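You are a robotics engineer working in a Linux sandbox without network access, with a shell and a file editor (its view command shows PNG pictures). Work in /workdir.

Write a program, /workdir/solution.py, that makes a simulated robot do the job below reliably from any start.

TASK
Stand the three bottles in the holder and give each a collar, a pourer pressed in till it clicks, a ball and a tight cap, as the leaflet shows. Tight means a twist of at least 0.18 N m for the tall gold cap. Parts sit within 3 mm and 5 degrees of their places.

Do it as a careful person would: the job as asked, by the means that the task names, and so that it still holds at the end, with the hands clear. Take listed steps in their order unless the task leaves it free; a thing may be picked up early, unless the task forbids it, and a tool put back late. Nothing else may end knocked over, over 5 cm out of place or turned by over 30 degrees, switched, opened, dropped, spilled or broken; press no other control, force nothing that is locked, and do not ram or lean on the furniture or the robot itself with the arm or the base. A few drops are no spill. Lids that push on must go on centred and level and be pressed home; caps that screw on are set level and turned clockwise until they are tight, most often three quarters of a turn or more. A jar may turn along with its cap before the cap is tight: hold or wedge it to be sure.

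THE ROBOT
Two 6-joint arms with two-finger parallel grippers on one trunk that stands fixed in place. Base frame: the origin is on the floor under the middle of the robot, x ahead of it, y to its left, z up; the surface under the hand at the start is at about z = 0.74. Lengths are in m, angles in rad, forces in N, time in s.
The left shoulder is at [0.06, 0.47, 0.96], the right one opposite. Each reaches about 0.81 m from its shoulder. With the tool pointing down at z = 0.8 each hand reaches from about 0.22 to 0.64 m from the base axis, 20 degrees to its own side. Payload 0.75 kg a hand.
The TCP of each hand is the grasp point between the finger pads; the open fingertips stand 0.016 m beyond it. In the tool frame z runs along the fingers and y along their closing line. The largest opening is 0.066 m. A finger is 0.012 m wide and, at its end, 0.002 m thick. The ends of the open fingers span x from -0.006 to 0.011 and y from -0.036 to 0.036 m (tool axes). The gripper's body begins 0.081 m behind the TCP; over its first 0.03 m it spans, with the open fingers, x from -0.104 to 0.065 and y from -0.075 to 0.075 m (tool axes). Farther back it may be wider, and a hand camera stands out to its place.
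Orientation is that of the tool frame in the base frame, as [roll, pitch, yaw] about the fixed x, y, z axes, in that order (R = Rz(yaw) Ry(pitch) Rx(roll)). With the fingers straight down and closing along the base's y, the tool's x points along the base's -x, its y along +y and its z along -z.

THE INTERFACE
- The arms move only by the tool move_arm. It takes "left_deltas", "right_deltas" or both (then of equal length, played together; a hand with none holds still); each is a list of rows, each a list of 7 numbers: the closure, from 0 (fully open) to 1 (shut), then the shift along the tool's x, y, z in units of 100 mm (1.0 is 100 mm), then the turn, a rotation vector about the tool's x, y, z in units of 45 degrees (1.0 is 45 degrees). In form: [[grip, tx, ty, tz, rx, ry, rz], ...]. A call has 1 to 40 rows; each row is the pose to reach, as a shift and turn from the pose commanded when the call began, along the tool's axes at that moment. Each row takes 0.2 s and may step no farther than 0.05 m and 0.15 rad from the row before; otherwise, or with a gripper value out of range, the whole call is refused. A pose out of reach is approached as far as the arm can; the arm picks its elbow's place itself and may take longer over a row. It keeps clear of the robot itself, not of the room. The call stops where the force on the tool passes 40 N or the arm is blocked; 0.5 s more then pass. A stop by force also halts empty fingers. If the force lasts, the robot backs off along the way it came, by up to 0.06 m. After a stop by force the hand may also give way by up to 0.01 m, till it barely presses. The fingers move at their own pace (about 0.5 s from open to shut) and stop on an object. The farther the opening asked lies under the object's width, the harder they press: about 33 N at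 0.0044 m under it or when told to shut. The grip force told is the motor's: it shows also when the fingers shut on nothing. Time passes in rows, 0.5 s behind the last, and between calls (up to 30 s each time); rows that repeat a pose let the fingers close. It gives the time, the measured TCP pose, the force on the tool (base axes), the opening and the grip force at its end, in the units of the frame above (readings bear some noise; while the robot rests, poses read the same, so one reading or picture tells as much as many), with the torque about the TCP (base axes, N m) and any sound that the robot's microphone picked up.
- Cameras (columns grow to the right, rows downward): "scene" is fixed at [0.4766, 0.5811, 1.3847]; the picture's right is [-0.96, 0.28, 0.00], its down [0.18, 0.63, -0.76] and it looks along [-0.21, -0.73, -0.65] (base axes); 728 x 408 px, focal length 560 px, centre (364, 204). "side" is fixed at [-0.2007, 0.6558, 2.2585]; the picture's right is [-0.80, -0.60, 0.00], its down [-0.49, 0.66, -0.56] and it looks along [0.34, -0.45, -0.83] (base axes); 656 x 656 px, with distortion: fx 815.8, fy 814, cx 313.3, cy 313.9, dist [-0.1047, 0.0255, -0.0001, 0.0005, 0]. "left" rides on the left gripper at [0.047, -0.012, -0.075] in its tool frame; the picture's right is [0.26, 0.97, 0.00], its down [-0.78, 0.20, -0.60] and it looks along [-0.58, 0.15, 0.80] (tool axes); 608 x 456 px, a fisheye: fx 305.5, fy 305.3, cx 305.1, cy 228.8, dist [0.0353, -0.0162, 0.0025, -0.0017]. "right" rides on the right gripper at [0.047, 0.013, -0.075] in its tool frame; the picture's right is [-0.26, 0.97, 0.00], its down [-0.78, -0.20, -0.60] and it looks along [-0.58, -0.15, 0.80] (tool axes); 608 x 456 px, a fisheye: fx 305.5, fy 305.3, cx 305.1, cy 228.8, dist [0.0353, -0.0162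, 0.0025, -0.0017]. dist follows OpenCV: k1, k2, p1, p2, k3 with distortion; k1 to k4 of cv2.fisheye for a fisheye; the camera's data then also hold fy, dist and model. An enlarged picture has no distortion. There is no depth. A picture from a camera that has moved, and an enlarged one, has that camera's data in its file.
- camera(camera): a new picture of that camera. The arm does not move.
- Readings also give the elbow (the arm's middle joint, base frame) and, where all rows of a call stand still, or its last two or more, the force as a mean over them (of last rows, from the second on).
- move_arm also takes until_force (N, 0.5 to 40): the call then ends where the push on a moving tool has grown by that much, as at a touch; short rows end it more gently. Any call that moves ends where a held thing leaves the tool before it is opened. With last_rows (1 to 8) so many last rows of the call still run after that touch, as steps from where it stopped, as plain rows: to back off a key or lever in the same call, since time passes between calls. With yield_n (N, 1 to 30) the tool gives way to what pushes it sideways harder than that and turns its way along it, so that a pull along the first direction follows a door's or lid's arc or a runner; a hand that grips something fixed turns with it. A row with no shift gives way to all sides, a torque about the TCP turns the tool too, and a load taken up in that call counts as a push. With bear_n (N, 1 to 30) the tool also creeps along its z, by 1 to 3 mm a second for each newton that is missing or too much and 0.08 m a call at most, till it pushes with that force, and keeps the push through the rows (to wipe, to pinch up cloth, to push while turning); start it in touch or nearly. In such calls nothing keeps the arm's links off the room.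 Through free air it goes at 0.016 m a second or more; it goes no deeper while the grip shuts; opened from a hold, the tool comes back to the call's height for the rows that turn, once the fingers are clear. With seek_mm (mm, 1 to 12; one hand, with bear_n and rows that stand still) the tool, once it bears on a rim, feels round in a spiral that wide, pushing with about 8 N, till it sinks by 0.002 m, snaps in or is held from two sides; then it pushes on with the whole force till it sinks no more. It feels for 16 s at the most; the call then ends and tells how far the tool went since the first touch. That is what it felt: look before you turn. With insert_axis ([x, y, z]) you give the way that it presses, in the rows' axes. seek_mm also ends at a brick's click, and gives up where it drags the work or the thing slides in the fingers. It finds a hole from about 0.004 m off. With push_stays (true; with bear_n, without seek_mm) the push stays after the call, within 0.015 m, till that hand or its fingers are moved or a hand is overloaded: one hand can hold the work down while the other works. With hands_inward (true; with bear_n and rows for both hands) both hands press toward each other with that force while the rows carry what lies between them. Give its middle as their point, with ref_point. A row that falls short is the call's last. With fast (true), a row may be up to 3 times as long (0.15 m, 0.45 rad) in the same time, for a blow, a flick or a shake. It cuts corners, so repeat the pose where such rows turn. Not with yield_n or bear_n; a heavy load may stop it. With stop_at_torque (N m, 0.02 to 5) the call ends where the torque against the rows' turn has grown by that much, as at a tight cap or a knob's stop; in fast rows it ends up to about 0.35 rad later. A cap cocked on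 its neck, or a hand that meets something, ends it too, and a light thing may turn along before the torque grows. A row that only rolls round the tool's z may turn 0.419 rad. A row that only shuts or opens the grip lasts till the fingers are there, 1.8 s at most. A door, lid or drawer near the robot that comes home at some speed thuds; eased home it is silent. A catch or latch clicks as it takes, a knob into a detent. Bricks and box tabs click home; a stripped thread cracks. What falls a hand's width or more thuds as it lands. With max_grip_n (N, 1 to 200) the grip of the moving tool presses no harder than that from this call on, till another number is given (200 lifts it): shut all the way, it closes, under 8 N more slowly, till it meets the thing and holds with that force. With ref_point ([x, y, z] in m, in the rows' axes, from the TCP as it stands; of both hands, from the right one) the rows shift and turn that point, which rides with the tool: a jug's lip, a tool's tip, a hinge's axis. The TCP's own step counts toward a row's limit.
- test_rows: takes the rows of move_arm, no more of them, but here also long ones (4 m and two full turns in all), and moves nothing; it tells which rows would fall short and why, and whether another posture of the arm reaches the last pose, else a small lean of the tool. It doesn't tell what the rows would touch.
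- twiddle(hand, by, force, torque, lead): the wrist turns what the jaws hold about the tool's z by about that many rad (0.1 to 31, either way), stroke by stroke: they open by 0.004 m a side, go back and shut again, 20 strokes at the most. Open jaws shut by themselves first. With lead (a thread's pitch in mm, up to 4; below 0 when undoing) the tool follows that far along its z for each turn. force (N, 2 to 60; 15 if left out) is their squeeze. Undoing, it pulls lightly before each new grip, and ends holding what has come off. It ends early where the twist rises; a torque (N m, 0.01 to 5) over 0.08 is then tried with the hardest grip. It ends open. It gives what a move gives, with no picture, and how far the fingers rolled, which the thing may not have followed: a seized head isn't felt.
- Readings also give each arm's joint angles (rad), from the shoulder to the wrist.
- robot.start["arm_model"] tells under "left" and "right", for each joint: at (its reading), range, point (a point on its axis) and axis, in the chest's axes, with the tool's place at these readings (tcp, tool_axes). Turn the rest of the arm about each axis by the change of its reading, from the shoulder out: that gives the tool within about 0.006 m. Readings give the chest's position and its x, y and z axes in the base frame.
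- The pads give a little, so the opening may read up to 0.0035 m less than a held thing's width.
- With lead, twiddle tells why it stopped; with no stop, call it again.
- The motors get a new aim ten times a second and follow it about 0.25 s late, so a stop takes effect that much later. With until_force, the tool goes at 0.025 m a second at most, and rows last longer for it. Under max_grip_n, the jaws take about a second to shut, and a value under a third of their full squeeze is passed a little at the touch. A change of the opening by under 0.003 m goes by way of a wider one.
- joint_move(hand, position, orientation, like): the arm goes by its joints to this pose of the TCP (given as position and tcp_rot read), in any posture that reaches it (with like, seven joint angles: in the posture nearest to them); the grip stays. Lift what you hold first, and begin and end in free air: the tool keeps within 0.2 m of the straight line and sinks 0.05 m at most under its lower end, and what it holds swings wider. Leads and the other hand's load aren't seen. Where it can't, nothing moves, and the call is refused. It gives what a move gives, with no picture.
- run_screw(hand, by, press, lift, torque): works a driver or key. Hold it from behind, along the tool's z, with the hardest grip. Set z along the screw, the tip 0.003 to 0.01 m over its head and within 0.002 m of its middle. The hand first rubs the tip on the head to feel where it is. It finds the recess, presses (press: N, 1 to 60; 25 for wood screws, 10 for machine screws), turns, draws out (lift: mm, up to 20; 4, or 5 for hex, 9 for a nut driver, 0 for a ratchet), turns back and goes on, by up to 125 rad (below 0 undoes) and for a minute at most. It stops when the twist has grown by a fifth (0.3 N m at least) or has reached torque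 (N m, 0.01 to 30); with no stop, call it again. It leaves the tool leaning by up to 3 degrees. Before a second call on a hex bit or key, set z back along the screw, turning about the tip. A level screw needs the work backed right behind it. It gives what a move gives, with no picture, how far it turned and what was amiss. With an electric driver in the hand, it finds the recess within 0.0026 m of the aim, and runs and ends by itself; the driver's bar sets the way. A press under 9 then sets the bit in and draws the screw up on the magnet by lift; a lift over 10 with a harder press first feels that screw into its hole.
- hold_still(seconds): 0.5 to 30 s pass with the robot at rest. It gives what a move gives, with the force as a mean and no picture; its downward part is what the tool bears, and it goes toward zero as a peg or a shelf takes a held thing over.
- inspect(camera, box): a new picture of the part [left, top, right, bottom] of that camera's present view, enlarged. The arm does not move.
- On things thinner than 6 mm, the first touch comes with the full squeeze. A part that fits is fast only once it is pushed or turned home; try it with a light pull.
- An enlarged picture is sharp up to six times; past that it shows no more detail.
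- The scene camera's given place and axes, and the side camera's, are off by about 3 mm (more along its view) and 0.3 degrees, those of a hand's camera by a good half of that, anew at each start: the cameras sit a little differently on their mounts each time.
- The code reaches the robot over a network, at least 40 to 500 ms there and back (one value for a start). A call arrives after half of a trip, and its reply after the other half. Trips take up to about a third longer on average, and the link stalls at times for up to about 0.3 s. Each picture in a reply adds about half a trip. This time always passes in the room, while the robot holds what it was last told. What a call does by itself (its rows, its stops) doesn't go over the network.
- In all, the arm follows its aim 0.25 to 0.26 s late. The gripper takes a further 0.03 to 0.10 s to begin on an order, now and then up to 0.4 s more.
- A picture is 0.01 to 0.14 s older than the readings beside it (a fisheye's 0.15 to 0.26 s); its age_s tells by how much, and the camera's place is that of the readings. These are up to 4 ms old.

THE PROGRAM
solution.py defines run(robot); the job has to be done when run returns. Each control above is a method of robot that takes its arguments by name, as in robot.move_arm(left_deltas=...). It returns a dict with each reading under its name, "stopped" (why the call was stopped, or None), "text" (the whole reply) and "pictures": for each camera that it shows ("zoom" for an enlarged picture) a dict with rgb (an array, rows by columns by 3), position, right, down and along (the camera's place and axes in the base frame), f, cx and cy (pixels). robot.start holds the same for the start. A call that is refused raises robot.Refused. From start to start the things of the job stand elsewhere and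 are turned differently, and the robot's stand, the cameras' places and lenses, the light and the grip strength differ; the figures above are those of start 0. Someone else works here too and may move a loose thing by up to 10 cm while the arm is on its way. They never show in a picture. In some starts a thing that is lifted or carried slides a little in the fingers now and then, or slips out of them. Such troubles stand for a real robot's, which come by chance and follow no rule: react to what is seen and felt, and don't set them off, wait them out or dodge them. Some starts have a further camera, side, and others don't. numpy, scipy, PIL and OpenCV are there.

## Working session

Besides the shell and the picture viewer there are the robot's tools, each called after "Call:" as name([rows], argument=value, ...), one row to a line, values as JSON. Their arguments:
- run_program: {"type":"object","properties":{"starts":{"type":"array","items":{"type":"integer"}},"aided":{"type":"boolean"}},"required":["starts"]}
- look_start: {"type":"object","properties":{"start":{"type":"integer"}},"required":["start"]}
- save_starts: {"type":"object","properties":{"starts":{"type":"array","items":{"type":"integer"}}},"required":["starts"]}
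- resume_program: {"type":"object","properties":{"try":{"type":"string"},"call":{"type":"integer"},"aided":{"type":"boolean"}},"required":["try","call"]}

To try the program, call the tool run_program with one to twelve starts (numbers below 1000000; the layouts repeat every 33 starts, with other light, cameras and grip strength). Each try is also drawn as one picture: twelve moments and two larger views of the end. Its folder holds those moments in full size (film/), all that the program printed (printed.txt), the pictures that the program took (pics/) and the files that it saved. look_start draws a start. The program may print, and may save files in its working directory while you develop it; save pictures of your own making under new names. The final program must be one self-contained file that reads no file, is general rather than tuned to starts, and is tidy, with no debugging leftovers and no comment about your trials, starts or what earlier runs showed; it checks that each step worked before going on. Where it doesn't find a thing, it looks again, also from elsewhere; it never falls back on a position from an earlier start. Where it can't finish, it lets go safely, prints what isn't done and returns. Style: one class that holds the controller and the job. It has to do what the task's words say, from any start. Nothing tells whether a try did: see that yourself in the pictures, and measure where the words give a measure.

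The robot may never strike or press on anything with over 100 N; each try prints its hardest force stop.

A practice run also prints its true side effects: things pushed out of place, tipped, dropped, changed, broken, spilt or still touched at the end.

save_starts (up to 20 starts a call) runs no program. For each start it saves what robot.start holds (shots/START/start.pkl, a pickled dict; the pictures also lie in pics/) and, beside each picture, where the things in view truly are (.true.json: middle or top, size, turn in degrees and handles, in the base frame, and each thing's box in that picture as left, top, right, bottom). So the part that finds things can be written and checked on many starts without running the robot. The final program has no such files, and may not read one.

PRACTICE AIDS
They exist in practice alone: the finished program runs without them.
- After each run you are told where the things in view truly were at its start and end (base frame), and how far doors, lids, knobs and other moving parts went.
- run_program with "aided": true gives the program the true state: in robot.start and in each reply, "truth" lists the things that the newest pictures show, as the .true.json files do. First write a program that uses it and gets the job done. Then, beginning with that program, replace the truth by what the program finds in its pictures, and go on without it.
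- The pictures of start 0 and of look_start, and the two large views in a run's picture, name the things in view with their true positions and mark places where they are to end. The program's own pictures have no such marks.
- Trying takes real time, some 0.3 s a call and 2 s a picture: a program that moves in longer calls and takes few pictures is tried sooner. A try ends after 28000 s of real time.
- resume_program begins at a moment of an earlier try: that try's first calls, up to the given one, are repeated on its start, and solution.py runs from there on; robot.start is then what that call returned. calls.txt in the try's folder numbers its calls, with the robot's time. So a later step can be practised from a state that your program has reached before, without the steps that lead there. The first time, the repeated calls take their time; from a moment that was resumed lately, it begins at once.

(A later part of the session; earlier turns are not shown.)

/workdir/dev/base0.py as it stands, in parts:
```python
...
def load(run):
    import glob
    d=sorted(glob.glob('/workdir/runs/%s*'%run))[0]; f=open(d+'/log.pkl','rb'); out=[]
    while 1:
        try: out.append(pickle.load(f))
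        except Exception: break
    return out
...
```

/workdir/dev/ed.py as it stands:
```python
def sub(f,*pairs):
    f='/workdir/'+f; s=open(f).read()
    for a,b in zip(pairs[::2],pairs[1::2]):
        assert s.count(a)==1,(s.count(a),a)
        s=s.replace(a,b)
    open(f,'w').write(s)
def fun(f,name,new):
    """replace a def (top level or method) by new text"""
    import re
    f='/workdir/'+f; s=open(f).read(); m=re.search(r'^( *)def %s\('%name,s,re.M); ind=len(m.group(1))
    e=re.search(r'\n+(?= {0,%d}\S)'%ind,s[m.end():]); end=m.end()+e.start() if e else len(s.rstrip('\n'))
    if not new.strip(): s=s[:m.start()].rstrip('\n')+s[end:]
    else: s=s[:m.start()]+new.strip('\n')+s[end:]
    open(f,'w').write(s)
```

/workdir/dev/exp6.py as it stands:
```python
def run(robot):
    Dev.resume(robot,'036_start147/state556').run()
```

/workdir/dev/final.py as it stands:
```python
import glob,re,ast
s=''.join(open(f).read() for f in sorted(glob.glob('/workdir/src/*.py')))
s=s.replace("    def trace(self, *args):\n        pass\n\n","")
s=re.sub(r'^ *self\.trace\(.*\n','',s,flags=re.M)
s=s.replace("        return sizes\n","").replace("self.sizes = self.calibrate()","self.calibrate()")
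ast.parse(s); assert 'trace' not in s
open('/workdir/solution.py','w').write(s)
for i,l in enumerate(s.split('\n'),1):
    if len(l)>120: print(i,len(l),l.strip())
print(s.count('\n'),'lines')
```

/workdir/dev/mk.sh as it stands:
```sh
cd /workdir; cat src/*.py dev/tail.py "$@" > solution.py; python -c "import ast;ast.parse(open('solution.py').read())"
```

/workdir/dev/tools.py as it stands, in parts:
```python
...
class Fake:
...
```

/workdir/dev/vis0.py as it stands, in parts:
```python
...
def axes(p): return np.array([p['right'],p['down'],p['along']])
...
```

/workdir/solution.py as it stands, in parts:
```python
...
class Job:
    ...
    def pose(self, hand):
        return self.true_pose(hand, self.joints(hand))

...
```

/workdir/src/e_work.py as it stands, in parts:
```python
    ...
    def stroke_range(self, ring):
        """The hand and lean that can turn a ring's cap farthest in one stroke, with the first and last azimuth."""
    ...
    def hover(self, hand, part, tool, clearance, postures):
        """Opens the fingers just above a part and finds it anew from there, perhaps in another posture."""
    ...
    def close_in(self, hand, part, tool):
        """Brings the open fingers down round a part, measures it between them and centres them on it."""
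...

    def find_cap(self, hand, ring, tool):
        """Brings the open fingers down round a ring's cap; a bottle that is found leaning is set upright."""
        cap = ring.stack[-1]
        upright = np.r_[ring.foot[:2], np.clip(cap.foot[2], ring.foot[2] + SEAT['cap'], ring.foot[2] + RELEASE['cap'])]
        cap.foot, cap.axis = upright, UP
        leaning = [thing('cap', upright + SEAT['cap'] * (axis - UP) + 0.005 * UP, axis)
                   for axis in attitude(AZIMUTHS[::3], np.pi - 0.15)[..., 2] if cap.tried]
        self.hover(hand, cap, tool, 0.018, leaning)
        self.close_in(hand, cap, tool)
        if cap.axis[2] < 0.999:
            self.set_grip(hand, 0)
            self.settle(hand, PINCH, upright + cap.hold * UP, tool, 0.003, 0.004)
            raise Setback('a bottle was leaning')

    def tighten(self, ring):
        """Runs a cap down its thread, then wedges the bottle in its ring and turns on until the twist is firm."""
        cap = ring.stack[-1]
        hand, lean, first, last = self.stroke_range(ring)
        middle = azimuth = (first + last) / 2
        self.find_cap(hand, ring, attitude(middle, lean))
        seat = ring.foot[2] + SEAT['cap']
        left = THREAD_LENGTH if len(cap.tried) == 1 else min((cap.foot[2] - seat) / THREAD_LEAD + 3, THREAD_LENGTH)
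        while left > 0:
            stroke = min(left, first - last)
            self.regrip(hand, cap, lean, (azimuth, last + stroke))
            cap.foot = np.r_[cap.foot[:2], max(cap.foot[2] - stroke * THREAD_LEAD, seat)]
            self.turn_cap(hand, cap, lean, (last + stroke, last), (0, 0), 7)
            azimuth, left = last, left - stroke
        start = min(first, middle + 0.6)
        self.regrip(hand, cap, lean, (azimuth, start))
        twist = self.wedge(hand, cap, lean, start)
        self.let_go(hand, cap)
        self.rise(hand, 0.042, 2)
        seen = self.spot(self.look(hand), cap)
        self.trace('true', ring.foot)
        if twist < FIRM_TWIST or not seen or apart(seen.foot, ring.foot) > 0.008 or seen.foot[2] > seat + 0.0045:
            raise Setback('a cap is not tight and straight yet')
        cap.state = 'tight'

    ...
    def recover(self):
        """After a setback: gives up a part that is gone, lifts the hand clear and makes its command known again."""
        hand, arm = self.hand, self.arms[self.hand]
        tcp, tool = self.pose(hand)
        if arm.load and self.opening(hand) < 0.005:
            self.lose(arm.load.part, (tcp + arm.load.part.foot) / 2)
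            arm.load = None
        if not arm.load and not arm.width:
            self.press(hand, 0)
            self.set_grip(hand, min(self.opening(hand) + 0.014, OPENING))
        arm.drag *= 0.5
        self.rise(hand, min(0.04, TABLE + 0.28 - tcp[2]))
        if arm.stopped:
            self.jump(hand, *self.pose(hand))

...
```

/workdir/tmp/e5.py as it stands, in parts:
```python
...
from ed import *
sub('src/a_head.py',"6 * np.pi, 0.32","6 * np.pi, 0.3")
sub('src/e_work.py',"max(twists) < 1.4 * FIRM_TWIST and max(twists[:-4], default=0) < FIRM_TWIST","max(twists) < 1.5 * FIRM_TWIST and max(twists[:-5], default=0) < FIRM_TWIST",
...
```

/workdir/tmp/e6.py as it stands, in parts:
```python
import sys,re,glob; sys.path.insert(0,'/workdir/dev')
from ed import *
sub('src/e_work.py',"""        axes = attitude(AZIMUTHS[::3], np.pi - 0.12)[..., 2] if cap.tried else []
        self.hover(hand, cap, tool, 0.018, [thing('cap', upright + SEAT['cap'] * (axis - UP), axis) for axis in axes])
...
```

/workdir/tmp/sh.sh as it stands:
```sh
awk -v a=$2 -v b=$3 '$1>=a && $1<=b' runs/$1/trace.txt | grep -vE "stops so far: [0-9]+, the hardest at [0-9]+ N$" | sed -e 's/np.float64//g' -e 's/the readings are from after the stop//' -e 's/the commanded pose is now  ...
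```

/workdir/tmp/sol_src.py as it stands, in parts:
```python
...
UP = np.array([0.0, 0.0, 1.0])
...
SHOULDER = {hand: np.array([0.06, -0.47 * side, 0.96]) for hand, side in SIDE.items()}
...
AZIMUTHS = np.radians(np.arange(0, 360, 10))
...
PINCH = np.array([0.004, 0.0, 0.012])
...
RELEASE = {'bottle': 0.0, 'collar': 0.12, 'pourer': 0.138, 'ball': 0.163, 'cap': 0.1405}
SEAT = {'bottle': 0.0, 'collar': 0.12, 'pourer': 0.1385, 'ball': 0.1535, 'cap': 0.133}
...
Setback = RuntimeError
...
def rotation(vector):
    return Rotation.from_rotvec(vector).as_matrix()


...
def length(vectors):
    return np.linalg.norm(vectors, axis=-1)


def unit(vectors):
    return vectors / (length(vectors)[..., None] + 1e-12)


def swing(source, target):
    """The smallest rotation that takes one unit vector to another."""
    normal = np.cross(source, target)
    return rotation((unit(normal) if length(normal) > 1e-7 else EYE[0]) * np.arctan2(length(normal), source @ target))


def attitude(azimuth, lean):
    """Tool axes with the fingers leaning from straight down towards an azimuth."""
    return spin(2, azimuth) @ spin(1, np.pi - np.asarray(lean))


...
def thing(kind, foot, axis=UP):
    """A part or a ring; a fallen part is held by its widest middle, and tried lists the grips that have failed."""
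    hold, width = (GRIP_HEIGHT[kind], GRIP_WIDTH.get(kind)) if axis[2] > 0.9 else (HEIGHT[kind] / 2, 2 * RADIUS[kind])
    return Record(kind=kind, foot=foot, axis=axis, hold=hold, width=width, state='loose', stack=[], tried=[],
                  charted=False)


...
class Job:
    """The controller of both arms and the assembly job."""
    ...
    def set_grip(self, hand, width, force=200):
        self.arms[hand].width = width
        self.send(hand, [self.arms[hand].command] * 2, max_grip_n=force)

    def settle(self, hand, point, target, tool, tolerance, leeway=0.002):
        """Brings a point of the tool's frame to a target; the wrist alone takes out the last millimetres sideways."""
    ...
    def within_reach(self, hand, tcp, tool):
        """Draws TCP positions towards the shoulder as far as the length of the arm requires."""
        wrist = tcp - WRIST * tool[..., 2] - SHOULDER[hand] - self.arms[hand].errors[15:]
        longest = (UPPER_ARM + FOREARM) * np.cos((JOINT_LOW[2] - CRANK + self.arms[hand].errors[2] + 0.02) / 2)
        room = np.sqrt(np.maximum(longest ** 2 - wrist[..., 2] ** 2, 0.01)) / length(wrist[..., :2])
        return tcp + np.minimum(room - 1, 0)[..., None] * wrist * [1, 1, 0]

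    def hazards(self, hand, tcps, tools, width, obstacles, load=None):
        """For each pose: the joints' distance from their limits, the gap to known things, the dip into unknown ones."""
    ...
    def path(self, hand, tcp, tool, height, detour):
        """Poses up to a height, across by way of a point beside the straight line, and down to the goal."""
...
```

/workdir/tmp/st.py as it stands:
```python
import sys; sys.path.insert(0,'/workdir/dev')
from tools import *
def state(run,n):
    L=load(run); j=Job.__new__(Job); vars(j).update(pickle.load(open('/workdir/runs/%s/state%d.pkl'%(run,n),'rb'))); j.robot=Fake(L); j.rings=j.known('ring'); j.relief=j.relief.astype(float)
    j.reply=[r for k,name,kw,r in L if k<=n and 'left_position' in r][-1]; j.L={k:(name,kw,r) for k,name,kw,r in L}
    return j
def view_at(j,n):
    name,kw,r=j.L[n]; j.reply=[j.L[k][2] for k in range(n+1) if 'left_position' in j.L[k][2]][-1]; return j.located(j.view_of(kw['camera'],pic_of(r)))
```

Call:
resume_program(try="036_start147", call=556)

```text
start 147: the program ran to its end; ended at 1062 s after 72 calls; force stops 0; side effects: none; picture: runs/038_start147/film.png
truly, at the start (base frame, m): small red bottle middle [0.479, 0.165, 0.815], turned 76.0 degrees; neck collar middle [0.445, -0.292, 0.746], turned 148.0 degrees; valve ball middle [0.612, -0.286, 0.746], turned -31.0 degrees; small red bottle middle [0.572, 0.136, 0.815], turned 155.0 degrees; neck collar middle [0.547, -0.415, 0.746], turned 99.0 degrees; valve ball middle [0.513, -0.339, 0.746], turned 101.0 degrees; small red bottle middle [0.268, 0.017, 0.815], turned 29.0 degrees; neck collar middle [0.277, -0.222, 0.746], turned 95.0 degrees; valve ball middle [0.363, 0.06, 0.746], turned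 -149.0 degrees; pourer middle [0.251, -0.137, 0.753], turned 116.0 degrees; tall gold cap middle [0.322, -0.115, 0.759], turned -43.0 degrees; pourer middle [0.341, -0.487, 0.753], turned -15.0 degrees; tall gold cap middle [0.518, 0.044, 0.759], turned -74.0 degrees; pourer middle [0.55, -0.289, 0.753], turned 47.0 degrees; tall gold cap middle [0.31, -0.426, 0.759], turned -150.0 degrees; ball rest middle [0.535, -0.13, 0.744], turned -90.0 degrees
truly, at the end (base frame, m): small red bottle middle [0.421, -0.008, 0.826], turned 161.0 degrees; neck collar middle [0.43, -0.009, 0.877], turned 11.0 degrees; small red bottle middle [0.41, -0.1, 0.821], turned -3.0 degrees; neck collar middle [0.41, -0.1, 0.872], turned -40.0 degrees; small red bottle middle [0.41, -0.192, 0.821], turned 177.0 degrees; neck collar middle [0.409, -0.192, 0.872], turned -97.0 degrees; tall gold cap middle [0.41, -0.192, 0.898], turned -73.0 degrees; tall gold cap middle [0.435, -0.008, 0.903], turned -47.0 degrees; tall gold cap middle [0.41, -0.1, 0.898], turned -116.0 degrees
Trying again: something is in the way of the right hand.
Trying again: something is in the way of the right hand.
Trying again: something is in the way of the right hand.
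Trying again: something is in the way of the right hand.
Trying again: something is in the way of the right hand.
Trying again: something is in the way of the right hand.
Trying again: something is in the way of the right hand.
Not done: a cap is not tight.
```

```bash
cd /workdir && sh tmp/sh.sh 038_start147 1 11 150
```

```text
1 970/1 strokes ((1.78112097952136), 'right', (0.13962634015954636), (2.0216802349598106), (-0.17831976504018887))
1 970/1 route right [ 0.413 -0.005 0.953] cost 0.01 h 0.977 via [0. 0.] gap 17 slack 0.02 dips 0 7 rows 0.0s
2 972/2 follow r miss [ 0. 2. 4. -2. -2. -0.] .-+.-. F [18.2, 25.0, 5.6] w 0.0529
3 972/4 spot cap [ 0.411 -0.007 0.88 ] d [21.8 -1.4 6.2] score 0.75 share 0.86 col 0.95 [ 0.148 -0.017 0.989] [0.29 0.65 0.64 0.09]
3 972/5 settle [25.8 -1.7 0. ]
4 975/6 follow r miss [-4. -6. 10. 3. -8. -8.] -+-.+- F [-19.0, -23.1, -7.2] w 0.0529
4 975/6 settle [7.4 6.7 0.6]
5 976/7 follow r miss [ -1. -8. 24. -0. -18. 3.] .....- F [-5.5, -7.2, -7.2] w 0.0529
5 976/7 settle [ 6.4 7.3 -2.8]
6 977/7 follow r miss [-0. -4. 3. -2. -3. -2.] .+..-. F [4.8, 6.1, 6.3] w 0.0529
6 977/7 settle [6.7 7.4 1.5]
7 978/8 follow r miss [ 0. -6. 1. -2. -1. -1.] ...-.- F [-2.9, -2.6, -7.2] w 0.0529
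7 978/8 settle [6.5 7.6 3.1]
8 979/9 follow r miss [ 1. -2. -4. -1. 2. -3.] .-.-.. F [-3.5, -3.6, -6.7] w 0.0529
8 979/9 settle [6.4 7.9 2.3]
9 980/9 follow r miss [ 0. 6. -5. 3. 8. -3.] .-..+. F [21.4, 26.5, 5.7] w 0.0529
9 980/9 settle [ 4.9 7.2 -2.3]
10 981/10 follow r miss [ 0. -1. 5. 1. -7. -3.] .+..+. F [-12.8, -15.2, -3.2] w 0.0529
10 981/10 SETBACK something is in the way of the right hand
11 982/11 follow r miss [-0. 2. -9. -1. 6. 1.] .-..+. F [10.4, 12.3, 0.3] w 0.0529
11 982/11 strokes ((1.78112097952136), 'right', (0.13962634015954636), (2.0216802349598106), (-0.17831976504018887))
11 982/11 route right [ 0.413 -0.005 0.957] cost 0.02 h 0.995 via [0. 0.] gap 17 slack 0.02 dips 0 4 rows 0.0s
```

```bash
cd /workdir && cat > tmp/e7.py <<'EOF'
import sys,re,glob; sys.path.insert(0,'/workdir/dev')
from ed import *
sub('src/e_work.py',"""        self.close_in(hand, cap, tool)
""","""        self.close_in(hand, cap, swing(UP, cap.axis) @ tool)
""")
EOF
python tmp/e7.py; sh dev/mk.sh dev/exp6.py
```

```text
(no output)
```

Call:
resume_program(try="036_start147", call=556)

```text
start 147: the program ran to its end; ended at 1061 s after 72 calls; force stops 0; side effects: none; picture: runs/039_start147/film.png
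truly, at the start (base frame, m): small red bottle middle [0.479, 0.165, 0.815], turned 76.0 degrees; neck collar middle [0.445, -0.292, 0.746], turned 148.0 degrees; valve ball middle [0.612, -0.286, 0.746], turned -31.0 degrees; small red bottle middle [0.572, 0.136, 0.815], turned 155.0 degrees; neck collar middle [0.547, -0.415, 0.746], turned 99.0 degrees; valve ball middle [0.513, -0.339, 0.746], turned 101.0 degrees; small red bottle middle [0.268, 0.017, 0.815], turned 29.0 degrees; neck collar middle [0.277, -0.222, 0.746], turned 95.0 degrees; valve ball middle [0.363, 0.06, 0.746], turned -149.0 degrees; pourer middle [0.251, -0.137, 0.753], turned 116.0 degrees; tall gold cap middle [0.322, -0.115, 0.759], turned -43.0 degrees; pourer middle [0.341, -0.487, 0.753], turned -15.0 degrees; tall gold cap middle [0.518, 0.044, 0.759], turned -74.0 degrees; pourer middle [0.55, -0.289, 0.753], turned 47.0 degrees; tall gold cap middle [0.31, -0.426, 0.759], turned -150.0 degrees; ball rest middle [0.535, -0.13, 0.744], turned -90.0 degrees
truly, at the end (base frame, m): small red bottle middle [0.421, -0.008, 0.826], turned 161.0 degrees; neck collar middle [0.43, -0.009, 0.877], turned 11.0 degrees; small red bottle middle [0.41, -0.1, 0.821], turned -3.0 degrees; neck collar middle [0.41, -0.1, 0.872], turned -40.0 degrees; small red bottle middle [0.41, -0.192, 0.821], turned 177.0 degrees; neck collar middle [0.409, -0.192, 0.872], turned -97.0 degrees; tall gold cap middle [0.41, -0.192, 0.898], turned -73.0 degrees; tall gold cap middle [0.435, -0.008, 0.903], turned -47.0 degrees; tall gold cap middle [0.41, -0.1, 0.898], turned -116.0 degrees
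Trying again: something is in the way of the right hand.
Trying again: something is in the way of the right hand.
Trying again: something is in the way of the right hand.
Trying again: something is in the way of the right hand.
Trying again: something is in the way of the right hand.
Trying again: something is in the way of the right hand.
Trying again: something is in the way of the right hand.
Not done: a cap is not tight.
```

```bash
cd /workdir && sh tmp/sh.sh 039_start147 3 7 150; cat > tmp/t1.py <<'EOF'
from st import *
j=state('036_start147',556); ring=max(j.rings,key=lambda r:r.foot[1]); cap=ring.stack[-1]
hand,lean,first,last=j.stroke_range(ring); mid=(first+last)/2
p=np.array([.4328,-.0084,.8862]); ax=np.array([.148,-.017,.989]); p=p+.022*ax
for name,tool in (('up',attitude(mid,lean)),('sw',swing(UP,ax)@attitude(mid,lean)),('more',attitude(mid,lean+.2))):
  for h in (0,.02,.04):
    t=p+h*UP-tool@PINCH; print(name,h,tool[:,2].round(2),((j.within_reach(hand,t,tool)-t)*1e3).round(1))
EOF
cd tmp; python t1.py
```

```text
3 972/4 spot cap [ 0.411 -0.007 0.88 ] d [21.8 -1.4 6.2] score 0.75 share 0.86 col 0.95 [ 0.148 -0.017 0.989] [0.29 0.65 0.64 0.09]
3 972/5 settle [25.8 -1.7 0. ]
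4 975/6 follow r miss [-4. -3. 7. 6. -4. -2.] -+-++- F [-19.4, -21.6, -6.9] w 0.0529
4 975/6 settle [18.8 19.4 0.1]
5 976/7 follow r miss [-2. -8. 16. 2. -9. 0.] ...+.- F [22.3, 25.1, 5.4] w 0.0529
5 976/7 settle [18.1 19.4 -0.3]
6 977/8 follow r miss [-1. -8. 17. 0. -9. -1.] -..... F [11.6, 14.4, -1.4] w 0.0529
6 977/8 settle [17.9 19.5 -0.5]
7 978/9 follow r miss [ -1. -8. 17. 0. -10. -1.] ...... F [17.1, 19.9, 2.1] w 0.0529
7 978/9 settle [17.9 19.6 -0.7]
up 0 [ 0.08  0.11 -0.99] [0. 0. 0.]
up 0.02 [ 0.08  0.11 -0.99] [-2.6 -3.2  0. ]
up 0.04 [ 0.08  0.11 -0.99] [-6.8 -8.3  0. ]
sw 0 [-0.06  0.13 -0.99] [-10.5 -11.8   0. ]
sw 0.02 [-0.06  0.13 -0.99] [-14.4 -16.1   0. ]
sw 0.04 [-0.06  0.13 -0.99] [-18.7 -21.    0. ]
more 0 [ 0.2   0.27 -0.94] [0. 0. 0.]
more 0.02 [ 0.2   0.27 -0.94] [0. 0. 0.]
more 0.04 [ 0.2   0.27 -0.94] [0. 0. 0.]
```

```bash
cd /workdir && cat > tmp/t1.py <<'EOF'
from st import *
j=Job(Fake(load('011_start0')))
for x in (.31,.36,.41,.46):
  out=[]
  for y in (-.292,-.2,-.15,-.1,-.05,-.008,.042,.092):
    ring=thing('ring',np.array([x,y,.746])); j.things=[ring]; j.rings=[ring]
    hand,lean,first,last=j.stroke_range(ring); mid=(first+last)/2
    az=min(first,mid+.6)-np.array([0,.6,1.2]); r=[]
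    for tilt in (.2,-.2):
        tips=rotation(tilt*unit((ring.foot-SHOULDER[hand])*[1,1,0])); tools=tips@attitude(az,lean); t=ring.foot+tips@(.155*UP)+.003*UP-tools@PINCH
        r.append(length(j.within_reach(hand,t,tools)-t)*1e3); s=j.hazards(hand,t,tools,.035,[])[0]
    out.append('%.2f %s%d %s in:%.2f'%(y,hand[0],round(np.degrees(lean)),r[0].round().astype(int),s.min()))
  print(x,' | '.join(out))
EOF
cd tmp; python t1.py; for r in 034_start107 034_start103 035_start110 036_start145 036_start147 036_start148 035_start132; do grep -E "DELIVER .* cap ring" ../runs/$r/trace.txt | sed -E 's/.*ring//' | cut -c1-16 | tr '\n' ' '; echo $r; done
```

```text
0.31 -0.29 r0 [0 0 0] in:0.65 | -0.20 r0 [0 0 0] in:0.58 | -0.15 r0 [0 0 0] in:0.51 | -0.10 r0 [0 0 0] in:0.46 | -0.05 r0 [0 0 0] in:0.41 | -0.01 r0 [0 0 0] in:0.38 | 0.04 l0 [0 0 0] in:0.60 | 0.09 l0 [0 0 0] in:0.75
0.36 -0.29 r0 [0 0 0] in:0.81 | -0.20 r0 [0 0 0] in:0.68 | -0.15 r0 [0 0 0] in:0.61 | -0.10 r0 [0 0 0] in:0.56 | -0.05 r0 [0 0 0] in:0.51 | -0.01 r0 [0 0 0] in:0.24 | 0.04 l0 [0 0 0] in:0.49 | 0.09 l0 [0 0 0] in:0.65
0.41 -0.29 r0 [0 0 0] in:0.88 | -0.20 r0 [0 0 0] in:0.78 | -0.15 r0 [0 0 0] in:0.68 | -0.10 r0 [0 0 0] in:0.55 | -0.05 r0 [0 0 0] in:0.28 | -0.01 r8 [0 0 0] in:0.19 | 0.04 l0 [0 0 0] in:0.22 | 0.09 l0 [0 0 0] in:0.53
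0.46 -0.29 r0 [0 0 0] in:0.80 | -0.20 r0 [0 0 0] in:0.65 | -0.15 r0 [0 0 0] in:0.54 | -0.10 r0 [0 0 0] in:0.30 | -0.05 r8 [0 0 0] in:0.18 | -0.01 r24 [0 0 0] in:0.35 | 0.04 l16 [0 0 0] in:0.36 | 0.09 l0 [0 0 0] in:0.24
 [ 0.365 -0.1     [ 0.365 -0.193   [ 0.364 -0.008  034_start107
 [ 0.359 -0.15    [ 0.359 -0.243   [ 0.359 -0.058  034_start103
 [ 0.361 -0.099   [ 0.362 -0.191   [ 0.363 -0.006  035_start110
 [ 0.413 -0.099   [ 0.412 -0.192   [ 0.414 -0.008  036_start145
 [ 0.412 -0.1     [ 0.412 -0.192   [ 0.411 -0.007  036_start147
 [ 0.361 -0.201   [ 0.361 -0.109   [ 0.361 -0.293  036_start148
 [ 0.362 -0.048   [ 0.362 -0.14    [0.362 0.044 0. 035_start132
```

```bash
cd /workdir && cat > tmp/e8.py <<'EOF'
import sys,re,glob; sys.path.insert(0,'/workdir/dev')
from ed import *
fun('src/e_work.py','find_cap','''
    def find_cap(self, hand, ring, azimuth, lean):
        """Brings the open fingers down round a ring's cap; a bottle that is found leaning is set upright."""
        cap = ring.stack[-1]
        upright = np.r_[ring.foot[:2], np.clip(cap.foot[2], ring.foot[2] + SEAT['cap'], ring.foot[2] + RELEASE['cap'])]
        cap.foot, cap.axis = upright, UP
        postures = [thing('cap', upright + SEAT['cap'] * (axis - UP) + 0.005 * UP, axis)
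                    for axis in attitude(AZIMUTHS[::3], np.pi - 0.15)[..., 2] if cap.tried]
        self.hover(hand, cap, attitude(azimuth, lean), 0.018, postures)
        leaning = cap.axis[2] < 0.999
        tool = attitude(azimuth, lean + 0.2 * leaning)
        self.close_in(hand, cap, tool)
        if leaning:
            self.set_grip(hand, 0)
            self.settle(hand, PINCH, upright + cap.hold * UP, tool, 0.003, 0.004)
            raise Setback('a bottle was leaning')
''')
sub('src/e_work.py',"self.find_cap(hand, ring, attitude(middle, lean))","self.find_cap(hand, ring, middle, lean)")
EOF
python tmp/e8.py; sh dev/mk.sh dev/exp6.py
```

```text
(no output)
```

Call:
resume_program(try="036_start147", call=556)

```text
start 147: the program ran to its end; ended at 1069 s after 61 calls; force stops 0; side effects: none; picture: runs/040_start147/film.png
truly, at the start (base frame, m): small red bottle middle [0.479, 0.165, 0.815], turned 76.0 degrees; neck collar middle [0.445, -0.292, 0.746], turned 148.0 degrees; valve ball middle [0.612, -0.286, 0.746], turned -31.0 degrees; small red bottle middle [0.572, 0.136, 0.815], turned 155.0 degrees; neck collar middle [0.547, -0.415, 0.746], turned 99.0 degrees; valve ball middle [0.513, -0.339, 0.746], turned 101.0 degrees; small red bottle middle [0.268, 0.017, 0.815], turned 29.0 degrees; neck collar middle [0.277, -0.222, 0.746], turned 95.0 degrees; valve ball middle [0.363, 0.06, 0.746], turned -149.0 degrees; pourer middle [0.251, -0.137, 0.753], turned 116.0 degrees; tall gold cap middle [0.322, -0.115, 0.759], turned -43.0 degrees; pourer middle [0.341, -0.487, 0.753], turned -15.0 degrees; tall gold cap middle [0.518, 0.044, 0.759], turned -74.0 degrees; pourer middle [0.55, -0.289, 0.753], turned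 47.0 degrees; tall gold cap middle [0.31, -0.426, 0.759], turned -150.0 degrees; ball rest middle [0.535, -0.13, 0.744], turned -90.0 degrees
truly, at the end (base frame, m): small red bottle middle [0.409, -0.008, 0.821], turned 54.0 degrees; neck collar middle [0.409, -0.008, 0.872], turned -97.0 degrees; small red bottle middle [0.41, -0.1, 0.821], turned -3.0 degrees; neck collar middle [0.41, -0.1, 0.872], turned -40.0 degrees; small red bottle middle [0.41, -0.192, 0.821], turned 177.0 degrees; neck collar middle [0.409, -0.192, 0.872], turned -97.0 degrees; tall gold cap middle [0.41, -0.192, 0.898], turned -73.0 degrees; tall gold cap middle [0.409, -0.008, 0.898], turned -156.0 degrees; tall gold cap middle [0.41, -0.1, 0.898], turned -116.0 degrees
Trying again: a bottle was leaning.
All three bottles are finished.
```

```bash
cd /workdir && cp -r src bak/src_040 && python dev/final.py && cat > tmp/lint.py <<'EOF'
import ast,re,collections
s=open('/workdir/solution.py').read(); t=ast.parse(s)
words=collections.Counter(re.findall(r'[A-Za-z_]\w*',s))
for n in ast.walk(t):
    if isinstance(n,ast.FunctionDef):
        if words[n.name]<2: print('unused def',n.name)
        st={x.id for x in ast.walk(n) if isinstance(x,ast.Name) and isinstance(x.ctx,ast.Store)}|{a.arg for a in n.args.args}
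        ld={x.id for x in ast.walk(n) if isinstance(x,ast.Name) and isinstance(x.ctx,ast.Load)}
        if st-ld-{'_'}: print(n.name,'unused',st-ld-{'_'})
    if isinstance(n,ast.keyword) and n.arg and words[n.arg]<2: print('kw once',n.arg)
for n in t.body:
    if isinstance(n,ast.Assign):
        for x in ast.walk(n):
            if isinstance(x,ast.Name) and isinstance(x.ctx,ast.Store) and words[x.id]<2: print('unused const',x.id)
al={x.attr for x in ast.walk(t) if isinstance(x,ast.Attribute) and isinstance(x.ctx,ast.Load)}
print('attrs never read',({x.attr for x in ast.walk(t) if isinstance(x,ast.Attribute) and isinstance(x.ctx,ast.Store)}|{k.arg for c in ast.walk(t) if isinstance(c,ast.Call) and getattr(c.func,'id','')=='Record' for k in c.keywords})-al)
EOF
python tmp/lint.py; grep -n "fisheye is None" -B3 -A8 solution.py | head -30
```

```text
1449 lines
unused def __init__
recover unused {'tool'}
kw once fx
kw once interpolation
kw once borderValue
kw once reverse
kw once like
kw once orientation
kw once max_grip_n
kw once borderMode
kw once return_inverse
attrs never read {None, 'weights', 'pixels'}
188-def project(view, points):
189-    """Pixel coordinates of points in a fisheye picture or an enlarged one."""
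190-    x, y, z = np.moveaxis((points - view.eye) @ view.axes.T, -1, 0)
191:    if view.fisheye is None:
192-        scale = 1 / np.maximum(z, 1e-4)
193-    else:
194-        radius = np.hypot(x, y) + 1e-12
195-        angle = np.minimum(np.arctan2(radius, z), 1.5)
196-        scale = angle * np.polyval([*view.fisheye[::-1], 1], angle ** 2) / radius
197-    return np.stack([x * scale, y * scale], -1) * view.focal + view.centre
198-
199-
```

```bash
cd /workdir && cat > tmp/e9.py <<'EOF'
import sys,re,glob; sys.path.insert(0,'/workdir/dev')
from ed import *
fun('src/a_head.py','project','''
def project(view, points):
    """Pixel coordinates of points in a hand's fisheye picture."""
    x, y, z = np.moveaxis((points - view.eye) @ view.axes.T, -1, 0)
    radius = np.hypot(x, y) + 1e-12
    angle = np.minimum(np.arctan2(radius, z), 1.5)
    scale = angle * np.polyval([*view.fisheye[::-1], 1], angle ** 2) / radius
    return np.stack([x * scale, y * scale], -1) * view.focal + view.centre
''')
sub('src/e_work.py',"""        tcp, tool = self.pose(hand)
        if arm.load and""","""        tcp = self.pose(hand)[0]
        if arm.load and""")
sub('dev/final.py',"ast.parse(s);",'''a=""",
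                  pixels=pixels + normals * (slopes @ step)[:, None], weights=weights)"""; assert a in s; s=s.replace(a,")")
ast.parse(s);''')
EOF
python tmp/e9.py; python dev/final.py; python tmp/lint.py | grep -v "kw once"; cp solution.py bak/final_041.py
```

```text
1445 lines
unused def __init__
attrs never read {None}
```

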